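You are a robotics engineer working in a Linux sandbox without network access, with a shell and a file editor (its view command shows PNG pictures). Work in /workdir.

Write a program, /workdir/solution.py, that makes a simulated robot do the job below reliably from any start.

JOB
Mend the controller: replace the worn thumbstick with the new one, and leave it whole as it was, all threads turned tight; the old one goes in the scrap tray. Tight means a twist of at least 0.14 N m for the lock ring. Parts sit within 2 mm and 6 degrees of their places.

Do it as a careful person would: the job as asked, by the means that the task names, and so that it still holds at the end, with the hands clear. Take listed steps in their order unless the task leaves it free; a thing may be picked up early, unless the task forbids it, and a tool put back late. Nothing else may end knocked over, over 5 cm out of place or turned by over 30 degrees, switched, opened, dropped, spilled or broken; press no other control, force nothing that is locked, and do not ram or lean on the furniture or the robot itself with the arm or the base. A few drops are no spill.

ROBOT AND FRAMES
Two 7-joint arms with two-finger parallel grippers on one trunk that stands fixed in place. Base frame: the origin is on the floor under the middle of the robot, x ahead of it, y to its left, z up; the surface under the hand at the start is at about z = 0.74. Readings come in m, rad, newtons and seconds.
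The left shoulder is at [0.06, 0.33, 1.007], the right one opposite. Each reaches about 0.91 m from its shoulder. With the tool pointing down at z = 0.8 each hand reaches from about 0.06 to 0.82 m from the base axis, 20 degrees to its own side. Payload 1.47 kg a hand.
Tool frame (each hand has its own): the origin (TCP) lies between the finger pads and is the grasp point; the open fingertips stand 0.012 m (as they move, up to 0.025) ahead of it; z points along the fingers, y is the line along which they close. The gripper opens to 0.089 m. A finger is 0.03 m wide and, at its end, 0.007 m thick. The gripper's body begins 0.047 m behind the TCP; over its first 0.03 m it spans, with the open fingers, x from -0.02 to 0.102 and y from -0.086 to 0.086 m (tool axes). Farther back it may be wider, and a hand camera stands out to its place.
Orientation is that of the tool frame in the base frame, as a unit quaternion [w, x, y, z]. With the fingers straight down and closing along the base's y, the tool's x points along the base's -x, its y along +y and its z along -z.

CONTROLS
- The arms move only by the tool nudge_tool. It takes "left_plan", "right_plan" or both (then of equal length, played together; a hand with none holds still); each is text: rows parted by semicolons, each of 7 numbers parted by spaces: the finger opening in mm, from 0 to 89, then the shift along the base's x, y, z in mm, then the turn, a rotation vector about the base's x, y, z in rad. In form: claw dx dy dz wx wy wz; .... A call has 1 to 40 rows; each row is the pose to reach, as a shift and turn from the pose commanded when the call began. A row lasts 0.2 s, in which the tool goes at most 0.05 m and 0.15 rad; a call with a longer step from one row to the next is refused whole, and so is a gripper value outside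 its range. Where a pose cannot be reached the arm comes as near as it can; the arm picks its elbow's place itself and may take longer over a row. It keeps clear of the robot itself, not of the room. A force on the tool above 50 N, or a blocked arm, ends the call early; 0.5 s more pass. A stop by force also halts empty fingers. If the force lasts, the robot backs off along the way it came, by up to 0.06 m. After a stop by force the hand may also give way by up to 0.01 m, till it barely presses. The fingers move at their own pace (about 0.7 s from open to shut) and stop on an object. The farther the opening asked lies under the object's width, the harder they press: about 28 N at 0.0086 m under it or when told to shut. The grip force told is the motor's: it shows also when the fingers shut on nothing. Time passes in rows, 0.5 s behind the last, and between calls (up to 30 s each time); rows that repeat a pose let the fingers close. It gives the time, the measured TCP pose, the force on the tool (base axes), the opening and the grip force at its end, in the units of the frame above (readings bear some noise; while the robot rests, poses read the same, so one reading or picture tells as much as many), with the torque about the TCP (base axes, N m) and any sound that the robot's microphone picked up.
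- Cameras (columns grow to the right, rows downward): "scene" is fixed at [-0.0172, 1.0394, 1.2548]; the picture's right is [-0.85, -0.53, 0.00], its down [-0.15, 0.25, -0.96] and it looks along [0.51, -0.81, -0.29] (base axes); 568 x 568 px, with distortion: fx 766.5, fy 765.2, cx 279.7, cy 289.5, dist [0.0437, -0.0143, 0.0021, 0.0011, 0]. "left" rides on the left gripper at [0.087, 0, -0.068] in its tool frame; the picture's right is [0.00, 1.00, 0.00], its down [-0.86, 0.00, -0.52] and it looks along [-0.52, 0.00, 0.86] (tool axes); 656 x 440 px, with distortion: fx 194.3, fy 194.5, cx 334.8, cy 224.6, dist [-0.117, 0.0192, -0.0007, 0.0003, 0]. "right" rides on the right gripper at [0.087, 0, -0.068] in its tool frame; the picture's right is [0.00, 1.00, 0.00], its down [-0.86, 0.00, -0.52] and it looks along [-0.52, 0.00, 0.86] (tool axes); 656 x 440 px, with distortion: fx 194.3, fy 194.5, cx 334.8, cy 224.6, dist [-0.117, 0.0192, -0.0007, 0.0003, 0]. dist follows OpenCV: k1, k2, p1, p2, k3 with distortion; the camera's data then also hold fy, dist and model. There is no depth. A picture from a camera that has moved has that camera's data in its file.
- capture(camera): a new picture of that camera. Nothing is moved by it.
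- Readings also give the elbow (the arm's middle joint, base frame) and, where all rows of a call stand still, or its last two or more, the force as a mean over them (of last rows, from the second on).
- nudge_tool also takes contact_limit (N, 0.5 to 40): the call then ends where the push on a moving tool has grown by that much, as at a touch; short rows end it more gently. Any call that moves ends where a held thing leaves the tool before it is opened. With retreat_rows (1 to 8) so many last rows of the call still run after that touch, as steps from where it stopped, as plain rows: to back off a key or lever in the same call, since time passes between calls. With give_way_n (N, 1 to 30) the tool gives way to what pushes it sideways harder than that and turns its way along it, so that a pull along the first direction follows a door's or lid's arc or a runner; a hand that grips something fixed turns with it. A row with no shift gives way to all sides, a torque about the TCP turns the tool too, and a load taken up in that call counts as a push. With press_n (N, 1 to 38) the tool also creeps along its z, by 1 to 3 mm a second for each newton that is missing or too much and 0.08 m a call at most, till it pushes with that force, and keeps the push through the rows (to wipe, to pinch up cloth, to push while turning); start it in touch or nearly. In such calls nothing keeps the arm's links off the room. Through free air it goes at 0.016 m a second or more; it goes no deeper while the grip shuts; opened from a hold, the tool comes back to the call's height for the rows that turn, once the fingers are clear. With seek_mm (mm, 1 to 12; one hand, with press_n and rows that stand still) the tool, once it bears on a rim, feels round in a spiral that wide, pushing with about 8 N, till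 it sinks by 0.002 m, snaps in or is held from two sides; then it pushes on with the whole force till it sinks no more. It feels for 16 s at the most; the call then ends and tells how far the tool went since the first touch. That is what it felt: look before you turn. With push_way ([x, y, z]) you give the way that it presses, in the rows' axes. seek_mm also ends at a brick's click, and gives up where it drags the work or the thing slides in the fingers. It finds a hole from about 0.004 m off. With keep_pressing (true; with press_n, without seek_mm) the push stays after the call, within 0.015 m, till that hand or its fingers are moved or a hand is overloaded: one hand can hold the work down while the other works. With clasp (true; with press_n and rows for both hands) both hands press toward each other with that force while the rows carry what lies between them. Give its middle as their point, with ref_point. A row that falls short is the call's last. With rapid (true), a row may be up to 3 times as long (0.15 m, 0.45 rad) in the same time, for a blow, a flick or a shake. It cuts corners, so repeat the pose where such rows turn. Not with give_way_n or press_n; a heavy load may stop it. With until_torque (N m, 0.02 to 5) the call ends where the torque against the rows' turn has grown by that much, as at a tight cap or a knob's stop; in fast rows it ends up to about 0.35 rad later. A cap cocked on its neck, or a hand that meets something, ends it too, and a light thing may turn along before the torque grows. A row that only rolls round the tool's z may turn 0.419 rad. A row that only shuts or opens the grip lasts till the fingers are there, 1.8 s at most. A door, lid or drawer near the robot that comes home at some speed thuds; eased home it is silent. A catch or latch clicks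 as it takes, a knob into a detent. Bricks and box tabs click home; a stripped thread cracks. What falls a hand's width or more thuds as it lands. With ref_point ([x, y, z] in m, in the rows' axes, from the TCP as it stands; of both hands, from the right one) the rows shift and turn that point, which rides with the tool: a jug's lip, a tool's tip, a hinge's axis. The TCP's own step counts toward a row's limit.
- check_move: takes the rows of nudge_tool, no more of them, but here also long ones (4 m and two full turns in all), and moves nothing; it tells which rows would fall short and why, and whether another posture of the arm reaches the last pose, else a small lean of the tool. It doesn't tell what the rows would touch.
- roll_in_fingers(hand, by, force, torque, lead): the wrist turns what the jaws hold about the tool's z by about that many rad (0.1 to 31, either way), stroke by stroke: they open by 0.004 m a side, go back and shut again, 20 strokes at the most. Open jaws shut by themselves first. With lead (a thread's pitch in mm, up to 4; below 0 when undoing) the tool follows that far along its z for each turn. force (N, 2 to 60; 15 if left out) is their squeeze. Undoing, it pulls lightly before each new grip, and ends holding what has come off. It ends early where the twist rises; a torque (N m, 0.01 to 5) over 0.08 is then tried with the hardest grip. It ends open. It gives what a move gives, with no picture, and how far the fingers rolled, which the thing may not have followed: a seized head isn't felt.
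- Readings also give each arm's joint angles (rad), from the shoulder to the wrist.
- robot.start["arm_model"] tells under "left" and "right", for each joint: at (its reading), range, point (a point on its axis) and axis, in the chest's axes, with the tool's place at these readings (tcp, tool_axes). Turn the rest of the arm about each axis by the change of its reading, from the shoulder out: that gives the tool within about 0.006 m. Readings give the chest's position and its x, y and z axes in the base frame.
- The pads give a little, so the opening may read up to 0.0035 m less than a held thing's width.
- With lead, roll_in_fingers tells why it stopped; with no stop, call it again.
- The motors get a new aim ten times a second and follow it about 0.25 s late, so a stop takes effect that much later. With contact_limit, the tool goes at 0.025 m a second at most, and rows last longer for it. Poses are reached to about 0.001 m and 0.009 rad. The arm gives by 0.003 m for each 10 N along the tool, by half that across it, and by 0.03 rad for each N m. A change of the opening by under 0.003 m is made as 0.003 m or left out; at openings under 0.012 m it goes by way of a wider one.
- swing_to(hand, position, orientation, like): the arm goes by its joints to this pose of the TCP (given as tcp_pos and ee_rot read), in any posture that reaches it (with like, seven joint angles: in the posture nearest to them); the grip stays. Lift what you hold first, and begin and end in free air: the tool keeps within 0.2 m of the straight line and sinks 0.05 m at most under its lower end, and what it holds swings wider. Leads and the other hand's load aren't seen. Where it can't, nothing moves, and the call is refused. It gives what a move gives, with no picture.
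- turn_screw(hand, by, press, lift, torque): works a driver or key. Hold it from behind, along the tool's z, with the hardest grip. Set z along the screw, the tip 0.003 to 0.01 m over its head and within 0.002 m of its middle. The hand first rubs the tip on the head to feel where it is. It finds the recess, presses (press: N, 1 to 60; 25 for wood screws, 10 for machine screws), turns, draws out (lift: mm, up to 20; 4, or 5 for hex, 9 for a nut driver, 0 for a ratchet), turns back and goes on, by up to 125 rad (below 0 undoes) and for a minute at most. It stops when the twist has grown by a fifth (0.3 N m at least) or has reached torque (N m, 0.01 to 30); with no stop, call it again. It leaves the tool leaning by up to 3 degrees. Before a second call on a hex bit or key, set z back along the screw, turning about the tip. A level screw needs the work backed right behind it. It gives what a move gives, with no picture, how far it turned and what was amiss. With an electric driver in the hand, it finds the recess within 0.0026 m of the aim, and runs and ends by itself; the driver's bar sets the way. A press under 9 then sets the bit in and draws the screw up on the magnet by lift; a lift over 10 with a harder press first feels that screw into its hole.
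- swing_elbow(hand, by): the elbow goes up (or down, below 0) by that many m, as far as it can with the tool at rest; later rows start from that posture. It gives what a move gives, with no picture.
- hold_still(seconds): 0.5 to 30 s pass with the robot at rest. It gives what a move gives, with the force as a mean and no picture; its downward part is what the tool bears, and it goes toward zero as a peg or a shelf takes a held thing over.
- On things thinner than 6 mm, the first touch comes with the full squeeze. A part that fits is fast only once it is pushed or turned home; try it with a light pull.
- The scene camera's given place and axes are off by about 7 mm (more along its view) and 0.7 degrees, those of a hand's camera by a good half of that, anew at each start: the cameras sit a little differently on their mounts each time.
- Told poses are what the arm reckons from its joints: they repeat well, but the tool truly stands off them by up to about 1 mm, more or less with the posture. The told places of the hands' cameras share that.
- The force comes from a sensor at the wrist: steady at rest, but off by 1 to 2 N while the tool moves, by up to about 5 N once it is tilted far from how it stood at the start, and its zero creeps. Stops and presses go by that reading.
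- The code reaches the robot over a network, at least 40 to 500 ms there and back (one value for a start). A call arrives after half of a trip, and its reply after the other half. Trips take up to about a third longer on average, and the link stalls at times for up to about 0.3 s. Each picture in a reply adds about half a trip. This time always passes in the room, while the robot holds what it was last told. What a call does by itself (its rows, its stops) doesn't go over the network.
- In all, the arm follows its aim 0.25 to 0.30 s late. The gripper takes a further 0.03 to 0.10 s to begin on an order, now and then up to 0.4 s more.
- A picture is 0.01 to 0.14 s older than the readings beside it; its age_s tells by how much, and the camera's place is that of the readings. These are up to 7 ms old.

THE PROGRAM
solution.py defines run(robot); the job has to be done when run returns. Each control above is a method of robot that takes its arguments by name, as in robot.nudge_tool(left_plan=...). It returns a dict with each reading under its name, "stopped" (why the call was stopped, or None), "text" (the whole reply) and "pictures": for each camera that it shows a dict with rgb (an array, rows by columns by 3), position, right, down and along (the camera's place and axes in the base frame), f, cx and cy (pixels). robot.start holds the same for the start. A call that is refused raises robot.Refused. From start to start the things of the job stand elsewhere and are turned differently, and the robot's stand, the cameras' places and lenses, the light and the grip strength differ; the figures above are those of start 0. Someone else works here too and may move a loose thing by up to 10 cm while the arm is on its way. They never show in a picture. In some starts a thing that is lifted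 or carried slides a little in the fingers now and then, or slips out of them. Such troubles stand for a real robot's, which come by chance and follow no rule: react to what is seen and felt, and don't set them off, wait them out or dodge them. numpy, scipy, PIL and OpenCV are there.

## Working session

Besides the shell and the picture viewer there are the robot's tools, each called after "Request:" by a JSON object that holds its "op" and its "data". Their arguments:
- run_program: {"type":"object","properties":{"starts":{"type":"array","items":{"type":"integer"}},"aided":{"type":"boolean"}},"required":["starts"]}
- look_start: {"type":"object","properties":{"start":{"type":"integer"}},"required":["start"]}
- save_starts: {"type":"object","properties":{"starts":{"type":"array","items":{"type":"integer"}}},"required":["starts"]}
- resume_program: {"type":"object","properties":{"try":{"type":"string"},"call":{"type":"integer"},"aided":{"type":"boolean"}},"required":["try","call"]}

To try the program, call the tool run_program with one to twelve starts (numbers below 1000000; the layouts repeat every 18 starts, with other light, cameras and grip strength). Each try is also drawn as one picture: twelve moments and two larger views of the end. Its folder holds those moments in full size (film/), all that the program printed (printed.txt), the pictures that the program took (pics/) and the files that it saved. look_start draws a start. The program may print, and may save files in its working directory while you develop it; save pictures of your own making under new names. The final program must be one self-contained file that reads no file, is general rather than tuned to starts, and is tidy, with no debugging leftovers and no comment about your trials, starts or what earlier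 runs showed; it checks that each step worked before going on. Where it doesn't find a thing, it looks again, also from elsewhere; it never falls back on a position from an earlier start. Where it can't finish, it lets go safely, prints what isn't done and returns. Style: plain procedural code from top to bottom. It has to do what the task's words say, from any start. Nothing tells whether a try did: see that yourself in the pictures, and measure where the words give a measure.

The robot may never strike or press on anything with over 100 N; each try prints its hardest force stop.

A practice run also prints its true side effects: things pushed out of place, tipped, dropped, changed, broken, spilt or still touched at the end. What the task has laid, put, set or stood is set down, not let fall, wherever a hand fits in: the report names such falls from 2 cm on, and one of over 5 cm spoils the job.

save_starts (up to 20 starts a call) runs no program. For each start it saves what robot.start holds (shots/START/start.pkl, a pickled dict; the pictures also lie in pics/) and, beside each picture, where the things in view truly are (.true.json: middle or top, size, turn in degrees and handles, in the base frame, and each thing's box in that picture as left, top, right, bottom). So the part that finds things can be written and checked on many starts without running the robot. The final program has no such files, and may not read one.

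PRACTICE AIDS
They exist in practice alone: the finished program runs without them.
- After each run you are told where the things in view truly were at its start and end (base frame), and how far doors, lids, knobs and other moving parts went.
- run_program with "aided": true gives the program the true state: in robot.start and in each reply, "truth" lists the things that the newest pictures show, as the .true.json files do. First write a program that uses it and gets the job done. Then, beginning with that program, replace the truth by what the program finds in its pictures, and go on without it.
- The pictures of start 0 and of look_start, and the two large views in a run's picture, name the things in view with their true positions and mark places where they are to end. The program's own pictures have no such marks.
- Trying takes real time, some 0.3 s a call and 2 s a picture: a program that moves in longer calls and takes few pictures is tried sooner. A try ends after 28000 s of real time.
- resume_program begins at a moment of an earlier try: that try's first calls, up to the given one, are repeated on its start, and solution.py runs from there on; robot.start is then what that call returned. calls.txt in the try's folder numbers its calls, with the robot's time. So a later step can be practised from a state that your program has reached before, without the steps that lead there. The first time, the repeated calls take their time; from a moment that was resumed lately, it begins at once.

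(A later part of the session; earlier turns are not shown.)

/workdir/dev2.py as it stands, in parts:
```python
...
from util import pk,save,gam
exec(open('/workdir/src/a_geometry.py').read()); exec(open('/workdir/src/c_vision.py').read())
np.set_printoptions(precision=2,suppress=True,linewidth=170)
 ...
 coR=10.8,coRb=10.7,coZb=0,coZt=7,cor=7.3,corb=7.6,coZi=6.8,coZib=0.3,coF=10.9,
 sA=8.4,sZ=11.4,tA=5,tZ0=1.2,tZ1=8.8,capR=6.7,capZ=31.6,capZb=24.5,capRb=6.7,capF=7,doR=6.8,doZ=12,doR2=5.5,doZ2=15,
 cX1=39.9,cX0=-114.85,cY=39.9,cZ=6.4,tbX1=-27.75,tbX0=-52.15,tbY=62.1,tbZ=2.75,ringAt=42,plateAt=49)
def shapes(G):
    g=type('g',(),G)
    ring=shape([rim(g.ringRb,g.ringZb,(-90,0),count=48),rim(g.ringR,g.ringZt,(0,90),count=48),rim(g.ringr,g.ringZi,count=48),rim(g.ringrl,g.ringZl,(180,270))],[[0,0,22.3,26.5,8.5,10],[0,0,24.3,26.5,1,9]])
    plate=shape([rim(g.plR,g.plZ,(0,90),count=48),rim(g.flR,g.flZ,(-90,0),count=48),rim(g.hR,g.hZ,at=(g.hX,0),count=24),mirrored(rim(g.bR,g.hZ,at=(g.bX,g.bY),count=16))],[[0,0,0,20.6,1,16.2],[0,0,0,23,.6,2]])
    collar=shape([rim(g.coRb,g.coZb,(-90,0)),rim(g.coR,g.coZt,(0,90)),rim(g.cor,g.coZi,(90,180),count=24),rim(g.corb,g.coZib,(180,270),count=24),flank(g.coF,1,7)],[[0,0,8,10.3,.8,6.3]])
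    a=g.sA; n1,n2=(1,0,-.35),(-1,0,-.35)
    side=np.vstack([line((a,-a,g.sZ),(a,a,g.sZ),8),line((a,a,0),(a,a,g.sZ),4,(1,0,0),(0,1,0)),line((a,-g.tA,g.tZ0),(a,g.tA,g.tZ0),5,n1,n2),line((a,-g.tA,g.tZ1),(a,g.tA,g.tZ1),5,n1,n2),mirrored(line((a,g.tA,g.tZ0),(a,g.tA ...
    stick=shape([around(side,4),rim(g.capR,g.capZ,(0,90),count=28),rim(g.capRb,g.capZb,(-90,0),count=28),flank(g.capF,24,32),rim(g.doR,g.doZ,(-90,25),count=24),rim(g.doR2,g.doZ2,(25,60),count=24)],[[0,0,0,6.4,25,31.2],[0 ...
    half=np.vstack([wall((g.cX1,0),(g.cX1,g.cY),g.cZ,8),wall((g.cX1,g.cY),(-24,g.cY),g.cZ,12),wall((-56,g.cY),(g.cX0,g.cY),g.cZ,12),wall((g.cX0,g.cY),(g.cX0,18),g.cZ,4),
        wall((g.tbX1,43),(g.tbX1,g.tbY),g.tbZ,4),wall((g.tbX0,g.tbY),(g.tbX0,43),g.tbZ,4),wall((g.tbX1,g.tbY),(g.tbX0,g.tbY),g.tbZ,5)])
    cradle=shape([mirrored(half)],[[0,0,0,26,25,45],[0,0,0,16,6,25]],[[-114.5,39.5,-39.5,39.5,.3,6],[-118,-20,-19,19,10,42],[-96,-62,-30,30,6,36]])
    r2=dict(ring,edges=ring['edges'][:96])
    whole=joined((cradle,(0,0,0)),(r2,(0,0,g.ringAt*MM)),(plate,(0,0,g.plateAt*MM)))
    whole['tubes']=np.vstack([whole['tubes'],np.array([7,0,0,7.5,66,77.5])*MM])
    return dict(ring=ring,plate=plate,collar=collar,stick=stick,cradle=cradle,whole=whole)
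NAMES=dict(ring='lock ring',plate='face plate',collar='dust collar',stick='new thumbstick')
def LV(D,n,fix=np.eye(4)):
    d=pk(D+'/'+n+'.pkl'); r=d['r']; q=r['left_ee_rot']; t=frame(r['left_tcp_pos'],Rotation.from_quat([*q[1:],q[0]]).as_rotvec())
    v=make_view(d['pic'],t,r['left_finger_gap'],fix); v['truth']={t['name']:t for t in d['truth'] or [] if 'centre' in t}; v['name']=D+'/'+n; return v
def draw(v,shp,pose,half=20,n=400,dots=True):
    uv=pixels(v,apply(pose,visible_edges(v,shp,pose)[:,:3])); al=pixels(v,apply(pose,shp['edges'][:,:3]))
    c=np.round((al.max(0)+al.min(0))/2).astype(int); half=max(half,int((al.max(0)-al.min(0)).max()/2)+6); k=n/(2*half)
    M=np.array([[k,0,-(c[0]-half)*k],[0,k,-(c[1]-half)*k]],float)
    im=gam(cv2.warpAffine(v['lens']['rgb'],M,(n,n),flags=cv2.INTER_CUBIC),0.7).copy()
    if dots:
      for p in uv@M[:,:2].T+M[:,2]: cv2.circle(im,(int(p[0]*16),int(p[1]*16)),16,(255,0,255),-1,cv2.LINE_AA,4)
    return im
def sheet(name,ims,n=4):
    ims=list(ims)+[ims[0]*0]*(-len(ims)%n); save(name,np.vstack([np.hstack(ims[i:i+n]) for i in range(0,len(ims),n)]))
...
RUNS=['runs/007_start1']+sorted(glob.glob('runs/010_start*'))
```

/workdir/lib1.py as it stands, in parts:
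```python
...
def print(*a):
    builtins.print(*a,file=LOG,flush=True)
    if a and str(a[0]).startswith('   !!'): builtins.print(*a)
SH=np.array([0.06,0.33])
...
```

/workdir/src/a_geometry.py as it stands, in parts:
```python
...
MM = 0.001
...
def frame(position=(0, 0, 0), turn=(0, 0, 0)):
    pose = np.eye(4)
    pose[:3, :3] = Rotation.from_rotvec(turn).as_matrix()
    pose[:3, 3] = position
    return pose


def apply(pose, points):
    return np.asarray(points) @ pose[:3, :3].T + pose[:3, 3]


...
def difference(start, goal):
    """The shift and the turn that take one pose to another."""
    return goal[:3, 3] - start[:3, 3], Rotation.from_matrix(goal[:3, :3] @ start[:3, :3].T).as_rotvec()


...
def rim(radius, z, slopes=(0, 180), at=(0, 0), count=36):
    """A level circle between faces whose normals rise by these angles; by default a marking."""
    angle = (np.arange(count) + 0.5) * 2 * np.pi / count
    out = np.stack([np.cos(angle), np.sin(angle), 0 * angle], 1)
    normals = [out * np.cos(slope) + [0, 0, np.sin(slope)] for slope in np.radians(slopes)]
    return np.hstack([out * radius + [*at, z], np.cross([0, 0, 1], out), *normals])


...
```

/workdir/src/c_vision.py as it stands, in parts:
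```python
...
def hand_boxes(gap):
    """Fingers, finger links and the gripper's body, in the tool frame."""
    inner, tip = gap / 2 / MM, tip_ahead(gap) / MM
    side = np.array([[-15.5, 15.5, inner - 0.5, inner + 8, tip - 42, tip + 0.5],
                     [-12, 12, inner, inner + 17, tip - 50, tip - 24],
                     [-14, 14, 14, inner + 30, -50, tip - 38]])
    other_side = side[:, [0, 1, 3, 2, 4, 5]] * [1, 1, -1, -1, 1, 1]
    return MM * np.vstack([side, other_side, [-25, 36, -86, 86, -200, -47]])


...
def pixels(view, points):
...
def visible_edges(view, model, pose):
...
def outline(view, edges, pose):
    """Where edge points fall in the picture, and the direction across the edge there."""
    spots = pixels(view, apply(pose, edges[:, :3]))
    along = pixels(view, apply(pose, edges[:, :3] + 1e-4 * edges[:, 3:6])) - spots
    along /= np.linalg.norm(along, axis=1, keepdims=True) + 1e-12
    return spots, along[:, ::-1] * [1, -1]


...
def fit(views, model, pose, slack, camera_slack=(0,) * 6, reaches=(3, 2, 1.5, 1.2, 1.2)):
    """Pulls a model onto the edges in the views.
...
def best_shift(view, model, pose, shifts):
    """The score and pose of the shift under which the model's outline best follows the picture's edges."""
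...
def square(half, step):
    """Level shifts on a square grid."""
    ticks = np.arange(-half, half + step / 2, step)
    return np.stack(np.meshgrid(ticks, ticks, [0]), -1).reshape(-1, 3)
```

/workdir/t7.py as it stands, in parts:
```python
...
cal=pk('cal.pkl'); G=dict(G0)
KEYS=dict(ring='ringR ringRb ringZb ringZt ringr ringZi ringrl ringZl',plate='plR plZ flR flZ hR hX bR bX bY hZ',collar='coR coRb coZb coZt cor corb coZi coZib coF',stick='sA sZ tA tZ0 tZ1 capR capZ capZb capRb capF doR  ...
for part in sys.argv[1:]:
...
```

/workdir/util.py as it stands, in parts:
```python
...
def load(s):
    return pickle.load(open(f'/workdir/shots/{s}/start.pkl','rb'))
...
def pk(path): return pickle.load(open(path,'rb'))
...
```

View /workdir/tmp/a.png

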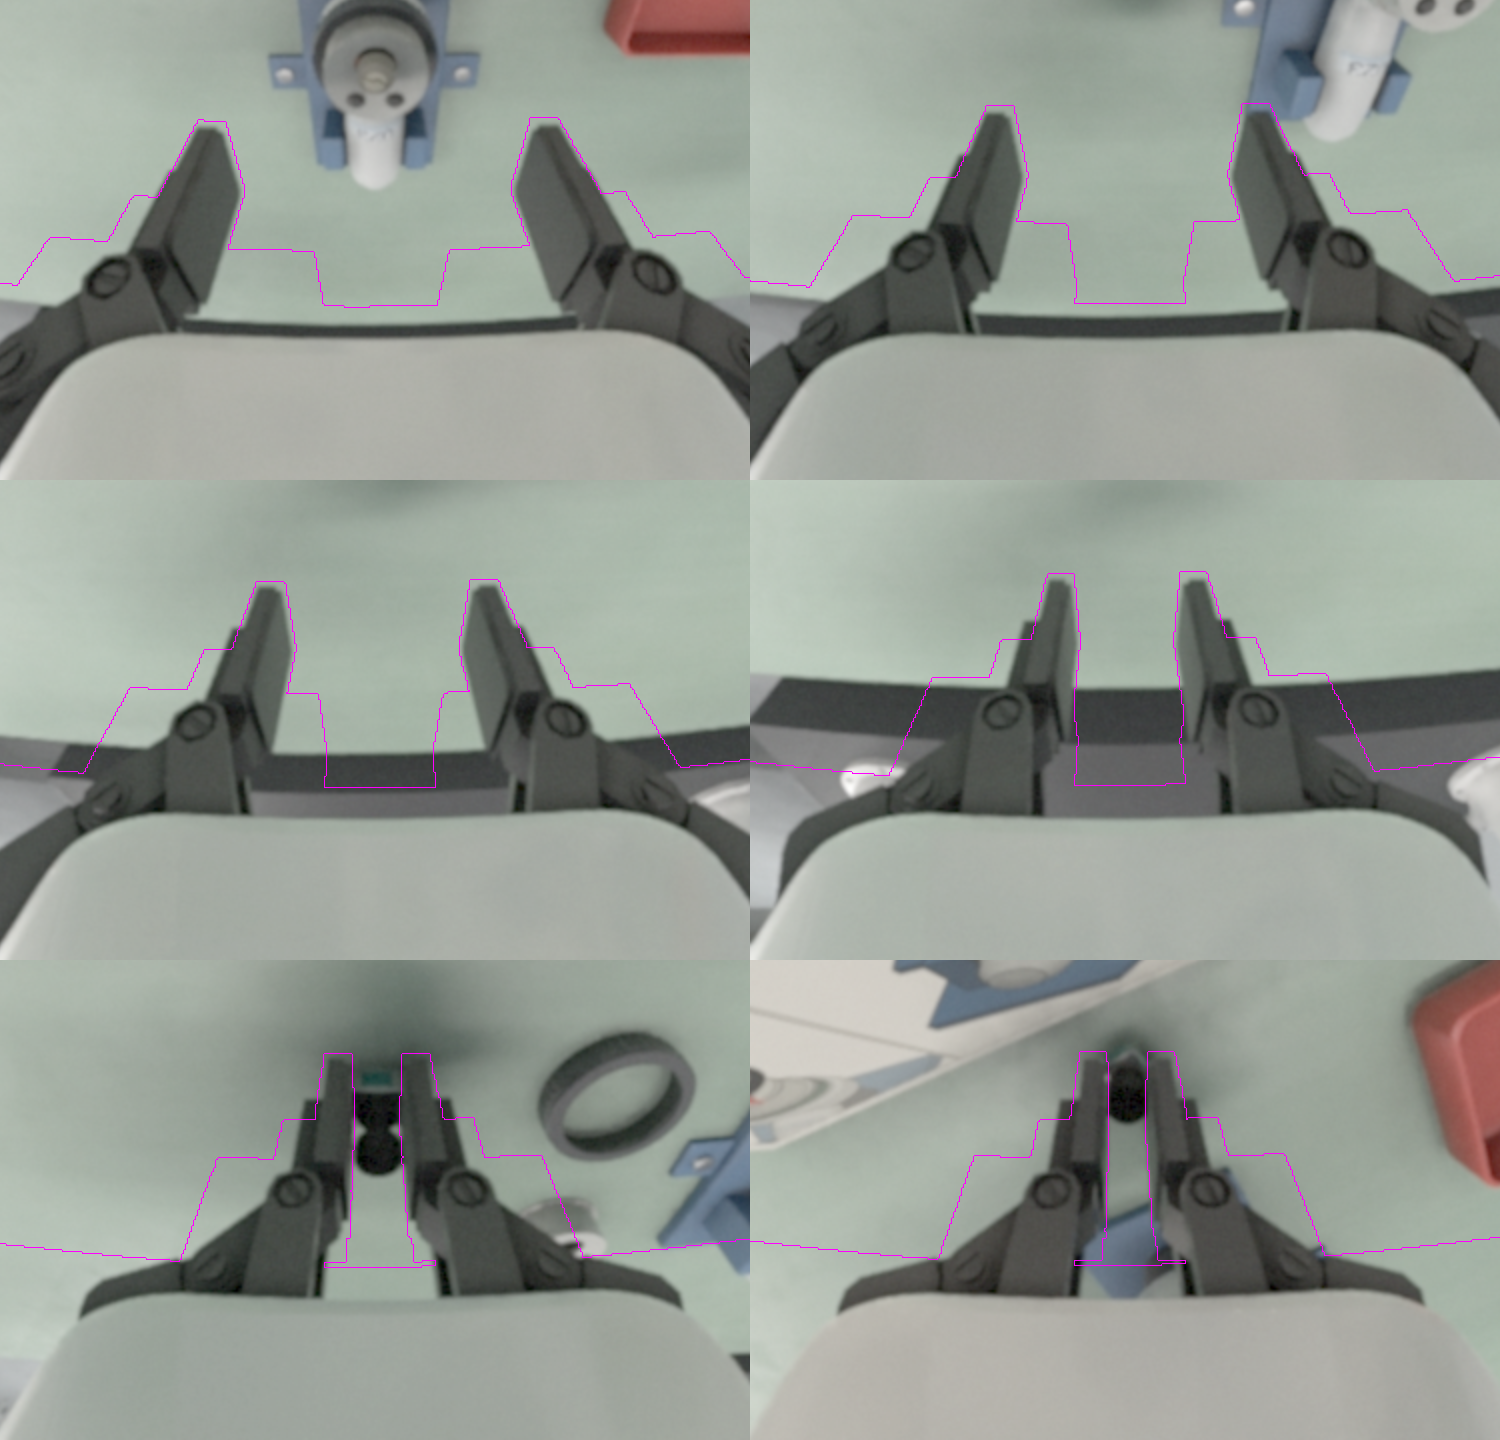

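```bash
cd /workdir && python - <<'E'
s=open('src/c_vision.py').read()
old=s[s.index('    side = np.array([[-15.5'):s.index('    other_side')]
new='''    side = np.array([[-15.5, 15.5, inner - 0.3, inner + 7.5, tip - 42, tip],
                     [-12, 12, inner, inner + 11.5, tip - 45, tip - 14],
                     [-14, 14, inner + 2, inner + 26, -50, tip - 40]])
'''
open('src/c_vision.py','w').write(s.replace(old,new))
s=open('dev2.py').read()
s=s.replace("rim(g.doR,g.doZ,(-90,25),count=24),rim(g.doR2,g.doZ2,(25,60),count=24)]","*[rim(g.doR*np.cos(np.radians(l)),g.doZ+g.doR*np.sin(np.radians(l)),(l-15,l+15),count=20) for l in (0,30,60)]]")
s=s.replace("doR=6.8,doZ=12,","doR=7,doZ=13,").replace("[0,0,0,5.2,11,15]","[0,0,0,4.5,11,17]")
open('dev2.py','w').write(s)
E
sed -i 's/ doR2 doZ2//' t7.py; python t7.py ring plate collar stick | grep '^{' | awk 'NR%3==0'
cat > t9.py <<'E'
from dev2 import *
cal=pk('cal.pkl'); G=json.load(open('G2.json')); SH=shapes(G); ims=[]
def in_tool(v): return dict(v,camera=np.linalg.inv(v['tool'])@v['camera'],tool=np.eye(4))
for part in ('ring','plate','collar','stick'):
    tag={'stick':'new'}.get(part,part); name=NAMES[part]; print(part)
    for D in RUNS:
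        if not os.path.exists(D+'/'+tag+'_see.pkl'): continue
        fix=cal[D][1]; vs=[LV(D,tag+'_'+s,fix) for s in ('see','hov','at2')]
        t=vs[0]['truth'][name]
        p0=frame([*t['centre'][:2],.74],[0,0,np.radians(t['yaw']+90)])
        sc,p=best_shift(vs[0],SH[part],p0,square(.003,.0005))
        p,q,_=fit(vs,SH[part],p,[.01,.01,0,0,0,.1*(part in('plate','stick'))])
        g=LV(D,tag+'_grip2',fix); h=np.linalg.inv(g['tool'])@p; h[1,3]=0
        out=''
        for v in (g,LV(D,tag+'_over',fix)):
            w=in_tool(v); m,q,_=fit([w],SH[part],h,[.002,.0003,.002,.01,.2,.03*(part in('plate','stick'))])
            cen=frame([0,0,.008]); d,a=difference(h@cen,m@cen); out+=' | %s %s %.2f'%(d*1000,np.degrees(a),q)
        print(D[5:],out)
        if len(ims)%5<5 and D in RUNS[1:6]: ims.append(draw(w,SH[part],m,20,330))
sheet('a',ims,5)
E
python t9.py
```

```text
{'ringR': 27.18, 'ringRb': 27.77, 'ringZb': 0.62, 'ringZt': 10.54, 'ringr': 21.9, 'ringZi': 10.84, 'ringrl': 24.25, 'ringZl': 0.23} 0.16331502304189247
{'plR': 20.88, 'plZ': 16.58, 'flR': 23.76, 'flZ': -0.18, 'hR': 7.9, 'hX': 7.33, 'bR': 3.71, 'bX': -10.39, 'bY': 8.06, 'hZ': 16.67} 0.16006131193173134
{'coR': 10.8, 'coRb': 10.71, 'coZb': -0.12, 'coZt': 6.96, 'cor': 7.27, 'corb': 7.62, 'coZi': 6.67, 'coZib': 0.26, 'coF': 10.84} 0.1613584935687859
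{'sA': 8.37, 'sZ': 11.46, 'tA': 4.99, 'tZ0': 0.85, 'tZ1': 8.69, 'capR': 6.66, 'capZ': 31.61, 'capZb': 24.66, 'capRb': 6.72, 'capF': 6.71, 'doR': 6.56, 'doZ': 12.46} 0.19872073112042832
ring
007_start1  | [ 0.06  0.09 -0.13] [ 0.03 -0.14 -0.  ] 0.67 | [-0.16  0.12 -0.38] [-0.01 -0.29 -0.  ] 0.74
010_start0  | [-0.14  0.03  0.14] [-0.04 -0.12  0.  ] 0.62 | [-0.13 -0.06  0.57] [ 0.04 -0.19  0.  ] 0.69
010_start13  | [ 0.09  0.15 -0.23] [-0.01  0.08  0.  ] 0.64 | [-0.24  0.12  0.14] [-0.03 -0.2  -0.  ] 0.63
010_start14  | [-0.07  0.25  0.02] [-0.1  -0.19  0.  ] 0.60 | [-0.19  0.13  0.17] [-0.03 -0.39  0.  ] 0.62
010_start17  | [-0.05  0.05  0.  ] [ 0.02 -0.15 -0.  ] 0.59 | [-0.27 -0.04  0.15] [-0.   -0.38 -0.  ] 0.64
010_start2  | [ 0.18 -0.16 -0.25] [ 0.08 -0.48 -0.  ] 0.59 | [ 0.   -0.17 -0.01] [ 0.04 -0.01 -0.  ] 0.74
010_start5  | [-0.42 -0.03  0.38] [ 0.06 -0.35  0.  ] 0.60 | [-0.27 -0.03  0.49] [ 0.03 -0.39  0.  ] 0.54
010_start7  | [ 0.1  -0.06 -0.16] [ 0.02 -0.17  0.  ] 0.67 | [-0.07  0.11  0.01] [-0.05 -0.23 -0.  ] 0.73
plate
007_start1  | [ 0.12 -0.06 -0.27] [-0.01 -0.2  -0.05] 0.61 | [0.45 0.07 0.03] [ 0.06 -0.56  0.01] 0.64
010_start0  | [ 0.25 -0.12 -0.08] [-0.06  0.2   0.11] 0.69 | [-0.   -0.14  0.24] [-0.11 -0.51 -0.29] 0.66
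010_start13  | [-0.19  0.29 -0.17] [ 0.19 -0.11 -0.16] 0.59 | [-0.12  0.22 -0.28] [ 0.09 -0.42 -0.14] 0.67
010_start14  | [-0.22  0.18  0.23] [ 0.12 -0.09  0.04] 0.58 | [0.6  0.1  0.35] [-0.01 -0.32 -0.26] 0.63
010_start17  | [ 0.04 -0.06 -0.26] [-0.02  0.08  0.21] 0.58 | [ 1.14 -0.3   0.24] [-0.19 -0.56  0.69] 0.63
010_start2  | [ 0.13 -0.09 -0.13] [-0.05 -0.76  0.08] 0.58 | [ 0.16  0.   -0.28] [ 0.   -0.5  -0.19] 0.67
010_start5  | [-0.21  0.12  0.18] [ 0.11  0.13 -0.22] 0.57 | [ 0.77 -0.03 -0.02] [-0.05 -0.78 -0.14] 0.68
010_start7  | [ 0.17 -0.06 -0.16] [-0.06 -0.2   0.16] 0.66 | [ 0.    0.02 -0.48] [-0.02 -0.69  0.08] 0.71
collar
007_start1  | [-0.11 -0.11 -0.09] [-0.03 -0.32 -0.  ] 0.77 | [ 0.27 -0.18  0.25] [-0.03 -1.42  0.  ] 0.66
010_start0  | [-0.17 -0.12  0.18] [-0.04 -0.4  -0.  ] 0.70 | [ 0.09 -0.05  0.29] [-0.02 -1.71 -0.  ] 0.68
010_start13  | [-0.01  0.15 -0.25] [ 0.02  0.06 -0.  ] 0.67 | [-0.76  0.02 -1.15] [-0.01 -2.35 -0.  ] 0.71
010_start14  | [-0.15  0.17  0.14] [0.04 0.47 0.  ] 0.74 | [-0.5   0.1   0.36] [ 0.01 -0.69 -0.  ] 0.66
010_start17  | [-0.32  0.08  0.23] [ 0.05  0.76 -0.  ] 0.68 | [-0.33  0.05  0.28] [ 0.04 -1.19  0.  ] 0.67
010_start2  | [ 0.16 -0.14 -0.18] [-0.02 -1.44 -0.  ] 0.80 | [ 0.42 -0.16 -0.08] [-0.01 -1.12 -0.  ] 0.71
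010_start5  | [-0.26 -0.05  0.43] [-0.02  0.81 -0.  ] 0.73 | [0.2  0.13 0.44] [ 0.01 -1.08 -0.  ] 0.55
010_start7  | [-0.35 -0.03  0.01] [ 0.   -0.52  0.  ] 0.79 | [-0.17 -0.16 -0.22] [-0.01 -1.25  0.  ] 0.74
stick
007_start1  | [0.48 0.03 0.02] [ 0.02  1.63 -0.  ] 0.71 | [1.   0.27 0.12] [0.28 2.42 0.39] 0.70
010_start0  | [0.62 0.09 0.04] [ 0.18  1.51 -0.26] 0.66 | [0.97 0.07 0.09] [ 0.17  2.1  -0.4 ] 0.67
010_start13  | [-0.35  0.27  0.49] [0.33 1.12 0.06] 0.66 | [0.54 0.   0.06] [ 0.02  2.8  -0.07] 0.64
010_start14  | [-0.13  0.03  0.59] [ 0.1   2.17 -0.26] 0.61 | [-0.01  0.15  0.44] [ 0.27  3.99 -0.46] 0.58
010_start17  | [ 0.36 -0.03  0.3 ] [-0.11  2.13  0.26] 0.66 | [ 0.43 -0.13  0.19] [-0.22  3.71  0.43] 0.63
010_start2  | [ 0.65 -0.05 -0.77] [-0.04 -0.31 -0.03] 0.65 | [ 1.17 -0.38 -0.72] [-0.35  0.76 -0.53] 0.60
010_start5  | [0.02 0.02 1.02] [ 0.07  3.67 -0.06] 0.58 | [0.25 0.02 0.95] [ 0.08  3.97 -0.18] 0.61
010_start7  | [-0.02 -0.06  0.19] [-0.06  1.31 -0.05] 0.68 | [ 1.13 -0.07 -0.1 ] [-0.12  2.56  0.15] 0.68
```

View /workdir/tmp/a.png

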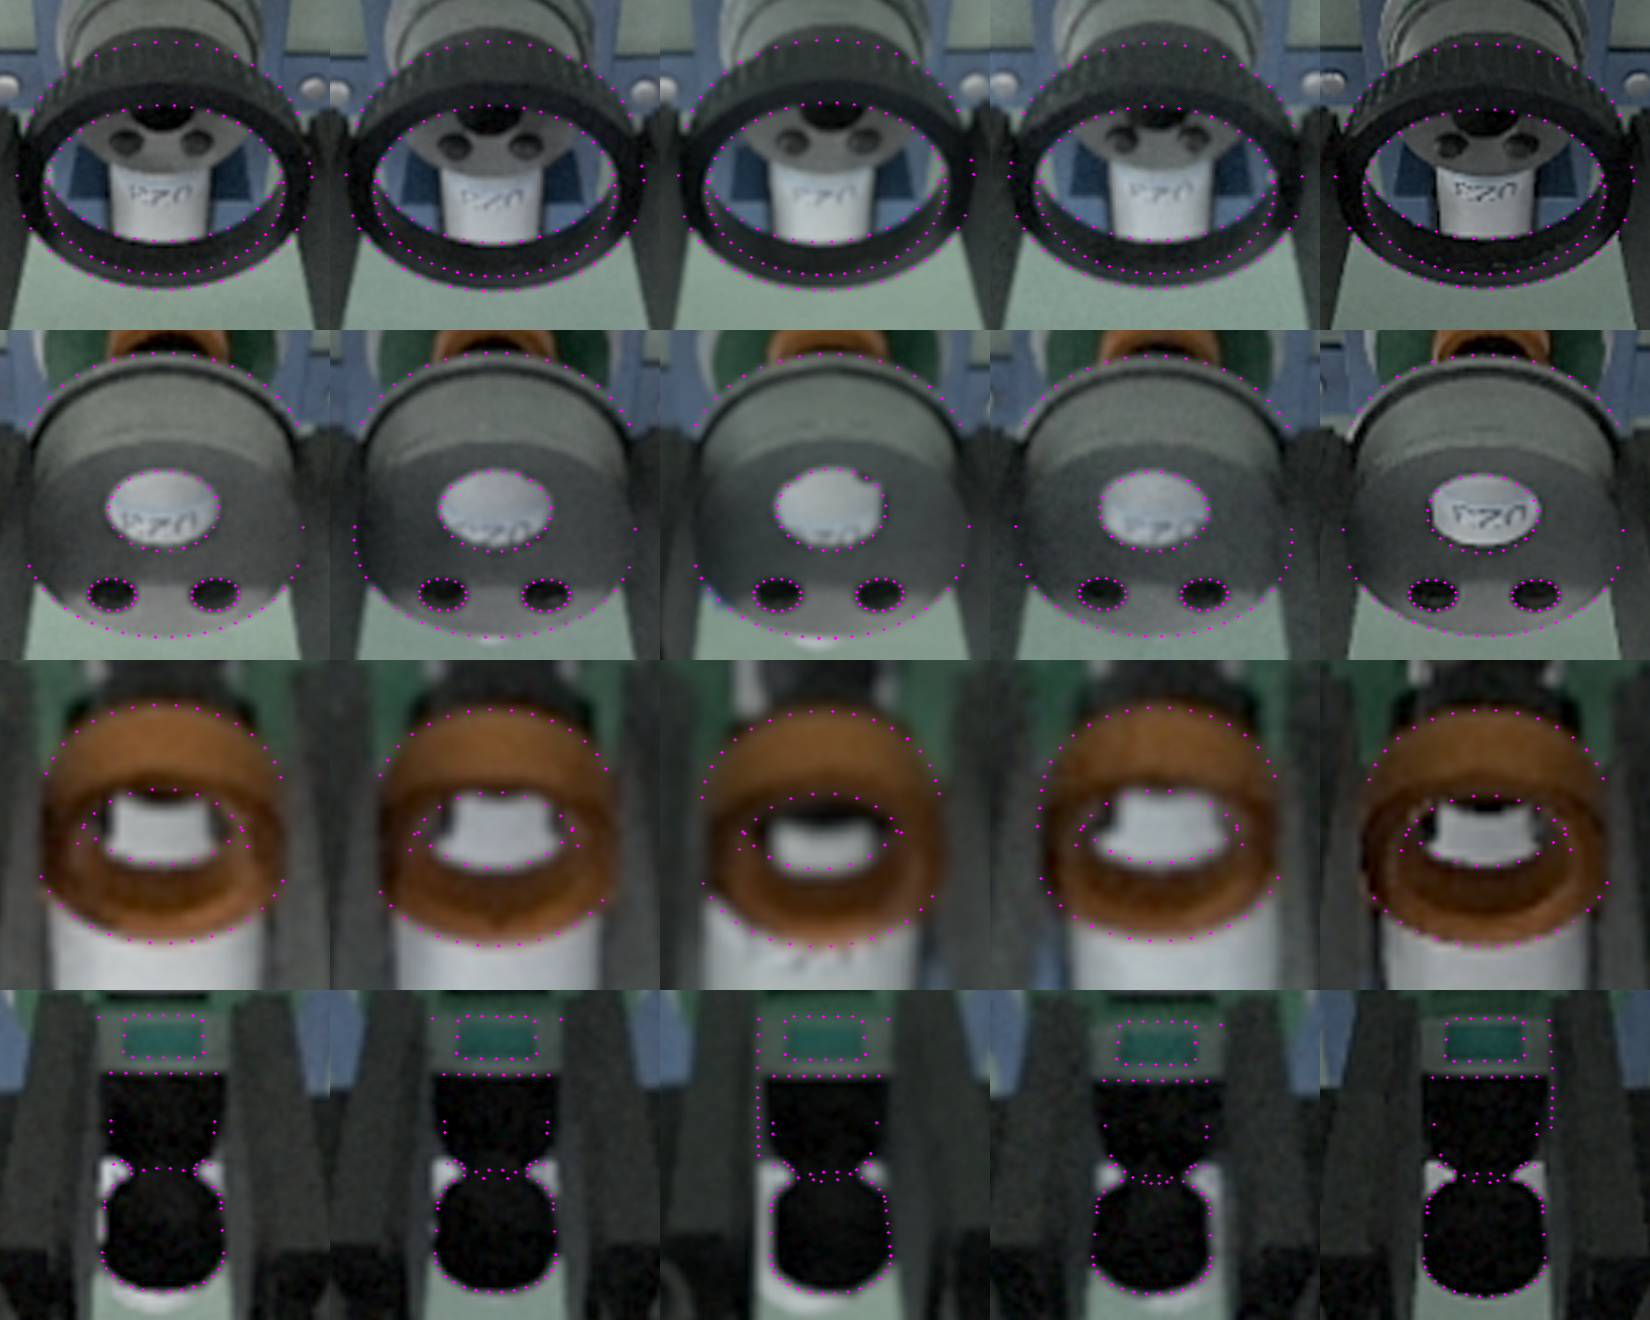

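```bash
cd /workdir && cat > t10.py <<'E'
from dev2 import *
cal=pk('cal.pkl'); G=json.load(open('G2.json')); SH=shapes(G); ims=[]
def in_tool(v): return dict(v,camera=np.linalg.inv(v['tool'])@v['camera'],tool=np.eye(4))
def px(w,sh,a,b):
    e=visible_edges(w,sh,a); uv,n=outline(w,e,a); return np.sqrt((((pixels(w,apply(b,e[:,:3]))-uv)*n).sum(1)**2).mean())
print('slide px: pred-grip, pred-over, grip-over')
for part in ('ring','plate','collar','stick'):
    tag={'stick':'new'}.get(part,part); name=NAMES[part]; out=[]
    for D in RUNS:
        if not os.path.exists(D+'/'+tag+'_see.pkl'): continue
        fix=cal[D][1]; vs=[LV(D,tag+'_'+s,fix) for s in ('see','hov','at2')]
        t=vs[0]['truth'][name]
        p0=frame([*t['centre'][:2],.74],[0,0,np.radians(t['yaw']+90)])
        sc,p=best_shift(vs[0],SH[part],p0,square(.003,.0005))
        p,q,_=fit(vs,SH[part],p,[.01,.01,0,0,0,.1*(part in('plate','stick'))])
        g=LV(D,tag+'_grip2',fix); h=np.linalg.inv(g['tool'])@p; h[1,3]=0
        ms=[fit([in_tool(v)],SH[part],h,[.001,.0003,.001,.01,.1,.03*(part in('plate','stick'))])[0] for v in (g,LV(D,tag+'_over',fix))]
        w=in_tool(g); out.append([px(w,SH[part],h,ms[0]),px(w,SH[part],h,ms[1]),px(w,SH[part],*ms)])
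    print(part); print(np.array(out).T)
print('cradle stability')
for D in RUNS[:-1]:
    p,fix=cal[D]; print(D[5:],*[(fit([LV(D,n,fix)],SH['cradle'],p,[.003,.003,0,0,0,0])[0]-p)[:2,3]*1000 for n in ('ring_pre','plate_pre','worn_pre','new_over','new_done','collar_over','plate_over','ring_over','end')])
print('seats')
for part,tagn,at in (('stick','worn_pre',(7,0,44)),('stick','new_done',(7,0,44)),('collar','collar_pre',(7,0,55)),('collar','collar_done',(7,0,55)),('plate','plate_pre',(0,0,49)),('plate','plate_done',(0,0,49)),('plate','end',(0,0,49)),('ring','ring_pre',(0,0,42)),('ring','ring_sat',(0,0,46)),('ring','end',(0,0,42))):
    out=[]
    for D in RUNS[:-1]:
        p,fix=cal[D]; v=LV(D,tagn,fix); s=p@frame(np.array(at)*MM)
        m,q,_=fit([v],SH[part],s,[.0003,.0003,.005,.02,.02,.03*(part in('plate','stick'))]); d,a=difference(s,m); out.append([*d*1000,*np.degrees(a),q])
    out=np.array(out); print(tagn,part,'mean',out.mean(0),'sd',out.std(0)); ims.append(draw(v,SH[part],m,25,330))
sheet('a',ims,5)
print('cal subsets')
for D in RUNS:
    p,fix=cal[D]; vs=[LV(D,'cal%d'%i,fix) for i in range(9)]; out=[]
    for sub in (range(9),(0,1,2,4,5,6,8),(1,2,4,5,6),(1,2,5,6)):
        m,q,c=fit([vs[i] for i in sub],SH['whole'],p,[.01,.01,0,0,0,.02],[.01]*3+[.02]*3,reaches=(2,1.5,1.2,1.2)); out.append(np.r_[(m-p)[:2,3],c[:3,3]]*1000)
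    print(D[5:],*out,round(q,2))
E
python t10.py
```

```text
slide px: pred-grip, pred-over, grip-over
ring
[[0.14 0.04 0.2  0.26 0.08 0.32 0.08 0.13]
 [0.53 0.4  0.18 0.16 0.15 0.18 0.19 0.14]
 [0.44 0.42 0.04 0.13 0.11 0.26 0.24 0.16]]
plate
[[0.16 0.19 0.45 0.17 0.23 0.2  0.14 0.09]
 [0.47 0.28 0.43 0.86 1.27 0.19 0.71 0.44]
 [0.59 0.14 0.11 0.83 1.47 0.2  0.75 0.43]]
collar
[[0.22 0.11 0.26 0.15 0.13 0.26 0.24 0.32]
 [0.38 0.24 1.95 0.21 0.16 0.31 0.44 0.45]
 [0.54 0.26 1.74 0.22 0.21 0.37 0.31 0.18]]
stick
[[0.09 0.38 0.4  0.16 0.25 0.27 0.47 0.15]
 [0.68 0.56 0.3  0.48 0.34 0.56 0.52 0.39]
 [0.59 0.2  0.45 0.41 0.33 0.61 0.08 0.43]]
cradle stability
007_start1 [-0.43 -0.07] [-0.56 -0.25] [-0.48 -0.04] [-0.34 -0.22] [-0.32 -0.14] [-0.21 -0.13] [-0.42 -0.17] [-0.63 -0.33] [-0.19  0.13]
010_start0 [-0.34  0.21] [-0.37  0.13] [0.06 0.02] [ 0.06 -0.04] [-0.28 -0.12] [-0.1  0.1] [-0.21  0.14] [-0.2   0.19] [-0.09  0.14]
010_start13 [-0.59 -0.09] [-0.29 -0.04] [-0.14 -0.12] [-0.18  0.18] [-0.04 -0.02] [-0.15 -0.05] [-0.14 -0.07] [-0.01  0.32] [0.52 0.14]
010_start14 [-0.5   0.06] [-0.2  -0.18] [-0.06 -0.35] [-0.18 -0.22] [-0.15 -0.18] [-0.22 -0.22] [-0.26 -0.28] [-0.22 -0.14] [0.   0.25]
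010_start17 [-0.42 -0.24] [-0.31 -0.15] [-0.12 -0.12] [-0.16 -0.25] [-0.32 -0.11] [-0.34 -0.27] [-0.5  -0.25] [-0.42 -0.3 ] [0.01 0.02]
010_start2 [-0.13  0.06] [-0.16  0.07] [-0.12 -0.08] [-0.17  0.09] [-0.46  0.18] [-0.12  0.07] [-0.01 -0.11] [-0.24  0.08] [ 0.08 -0.02]
010_start5 [-0.26  0.  ] [-0.3   0.17] [-0.01  0.33] [-0.26  0.31] [0.04 0.27] [-0.14  0.26] [0.11 0.41] [-0.17  0.39] [0.1 0.5]
010_start7 [-0.35 -0.12] [-0.48  0.13] [-0.51 -0.17] [-0.14  0.09] [-0.24  0.08] [-0.48  0.27] [-0.31 -0.07] [-0.42  0.04] [0.1 0.2]
seats
worn_pre stick mean [ 0.02  0.03  0.18 -0.03  0.2  -0.18  0.51] sd [0.01 0.06 0.38 0.26 0.09 0.17 0.07]
new_done stick mean [ 0.    0.02 -0.07 -0.19  0.2  -0.12  0.47] sd [0.02 0.12 0.46 0.47 0.08 0.21 0.07]
collar_pre collar mean [ 0.04 -0.01 -0.14 -0.01  0.09  0.    0.52] sd [0.01 0.05 0.27 0.11 0.05 0.   0.06]
collar_done collar mean [ 0.04 -0.07 -0.74  0.07  0.04  0.    0.47] sd [0.02 0.1  0.66 0.18 0.06 0.   0.06]
plate_pre plate mean [ 0.01 -0.02  0.37  0.05  0.24 -0.05  0.57] sd [0.01 0.07 0.21 0.2  0.09 0.14 0.02]
plate_done plate mean [-0.   -0.02  0.38  0.07  0.19 -0.04  0.57] sd [0.02 0.12 0.26 0.38 0.28 0.22 0.03]
end plate mean [ 0.02 -0.06  0.33  0.17  0.06 -0.01  0.54] sd [0.1  0.08 0.58 0.29 0.37 0.46 0.05]
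ring_pre ring mean [-0.12  0.    0.39  0.08 -0.22  0.    0.42] sd [0.02 0.02 0.24 0.09 0.11 0.   0.04]Traceback (most recent call last):
  File "/workdir/t10.py", line 27, in <module>
    p,fix=cal[D]; v=LV(D,tagn,fix); s=p@frame(np.array(at)*MM)
                    ~~^^^^^^^^^^^^
  File "/workdir/dev2.py", line 27, in LV
    d=pk(D+'/'+n+'.pkl'); r=d['r']; q=r['left_ee_rot']; t=frame(r['left_tcp_pos'],Rotation.from_quat([*q[1:],q[0]]).as_rotvec())
  File "/workdir/util.py", line 10, in pk
    def pk(path): return pickle.load(open(path,'rb'))
                                     ~~~~^^^^^^^^^^^
FileNotFoundError: [Errno 2] No such file or directory: 'runs/007_start1/ring_sat.pkl'
```

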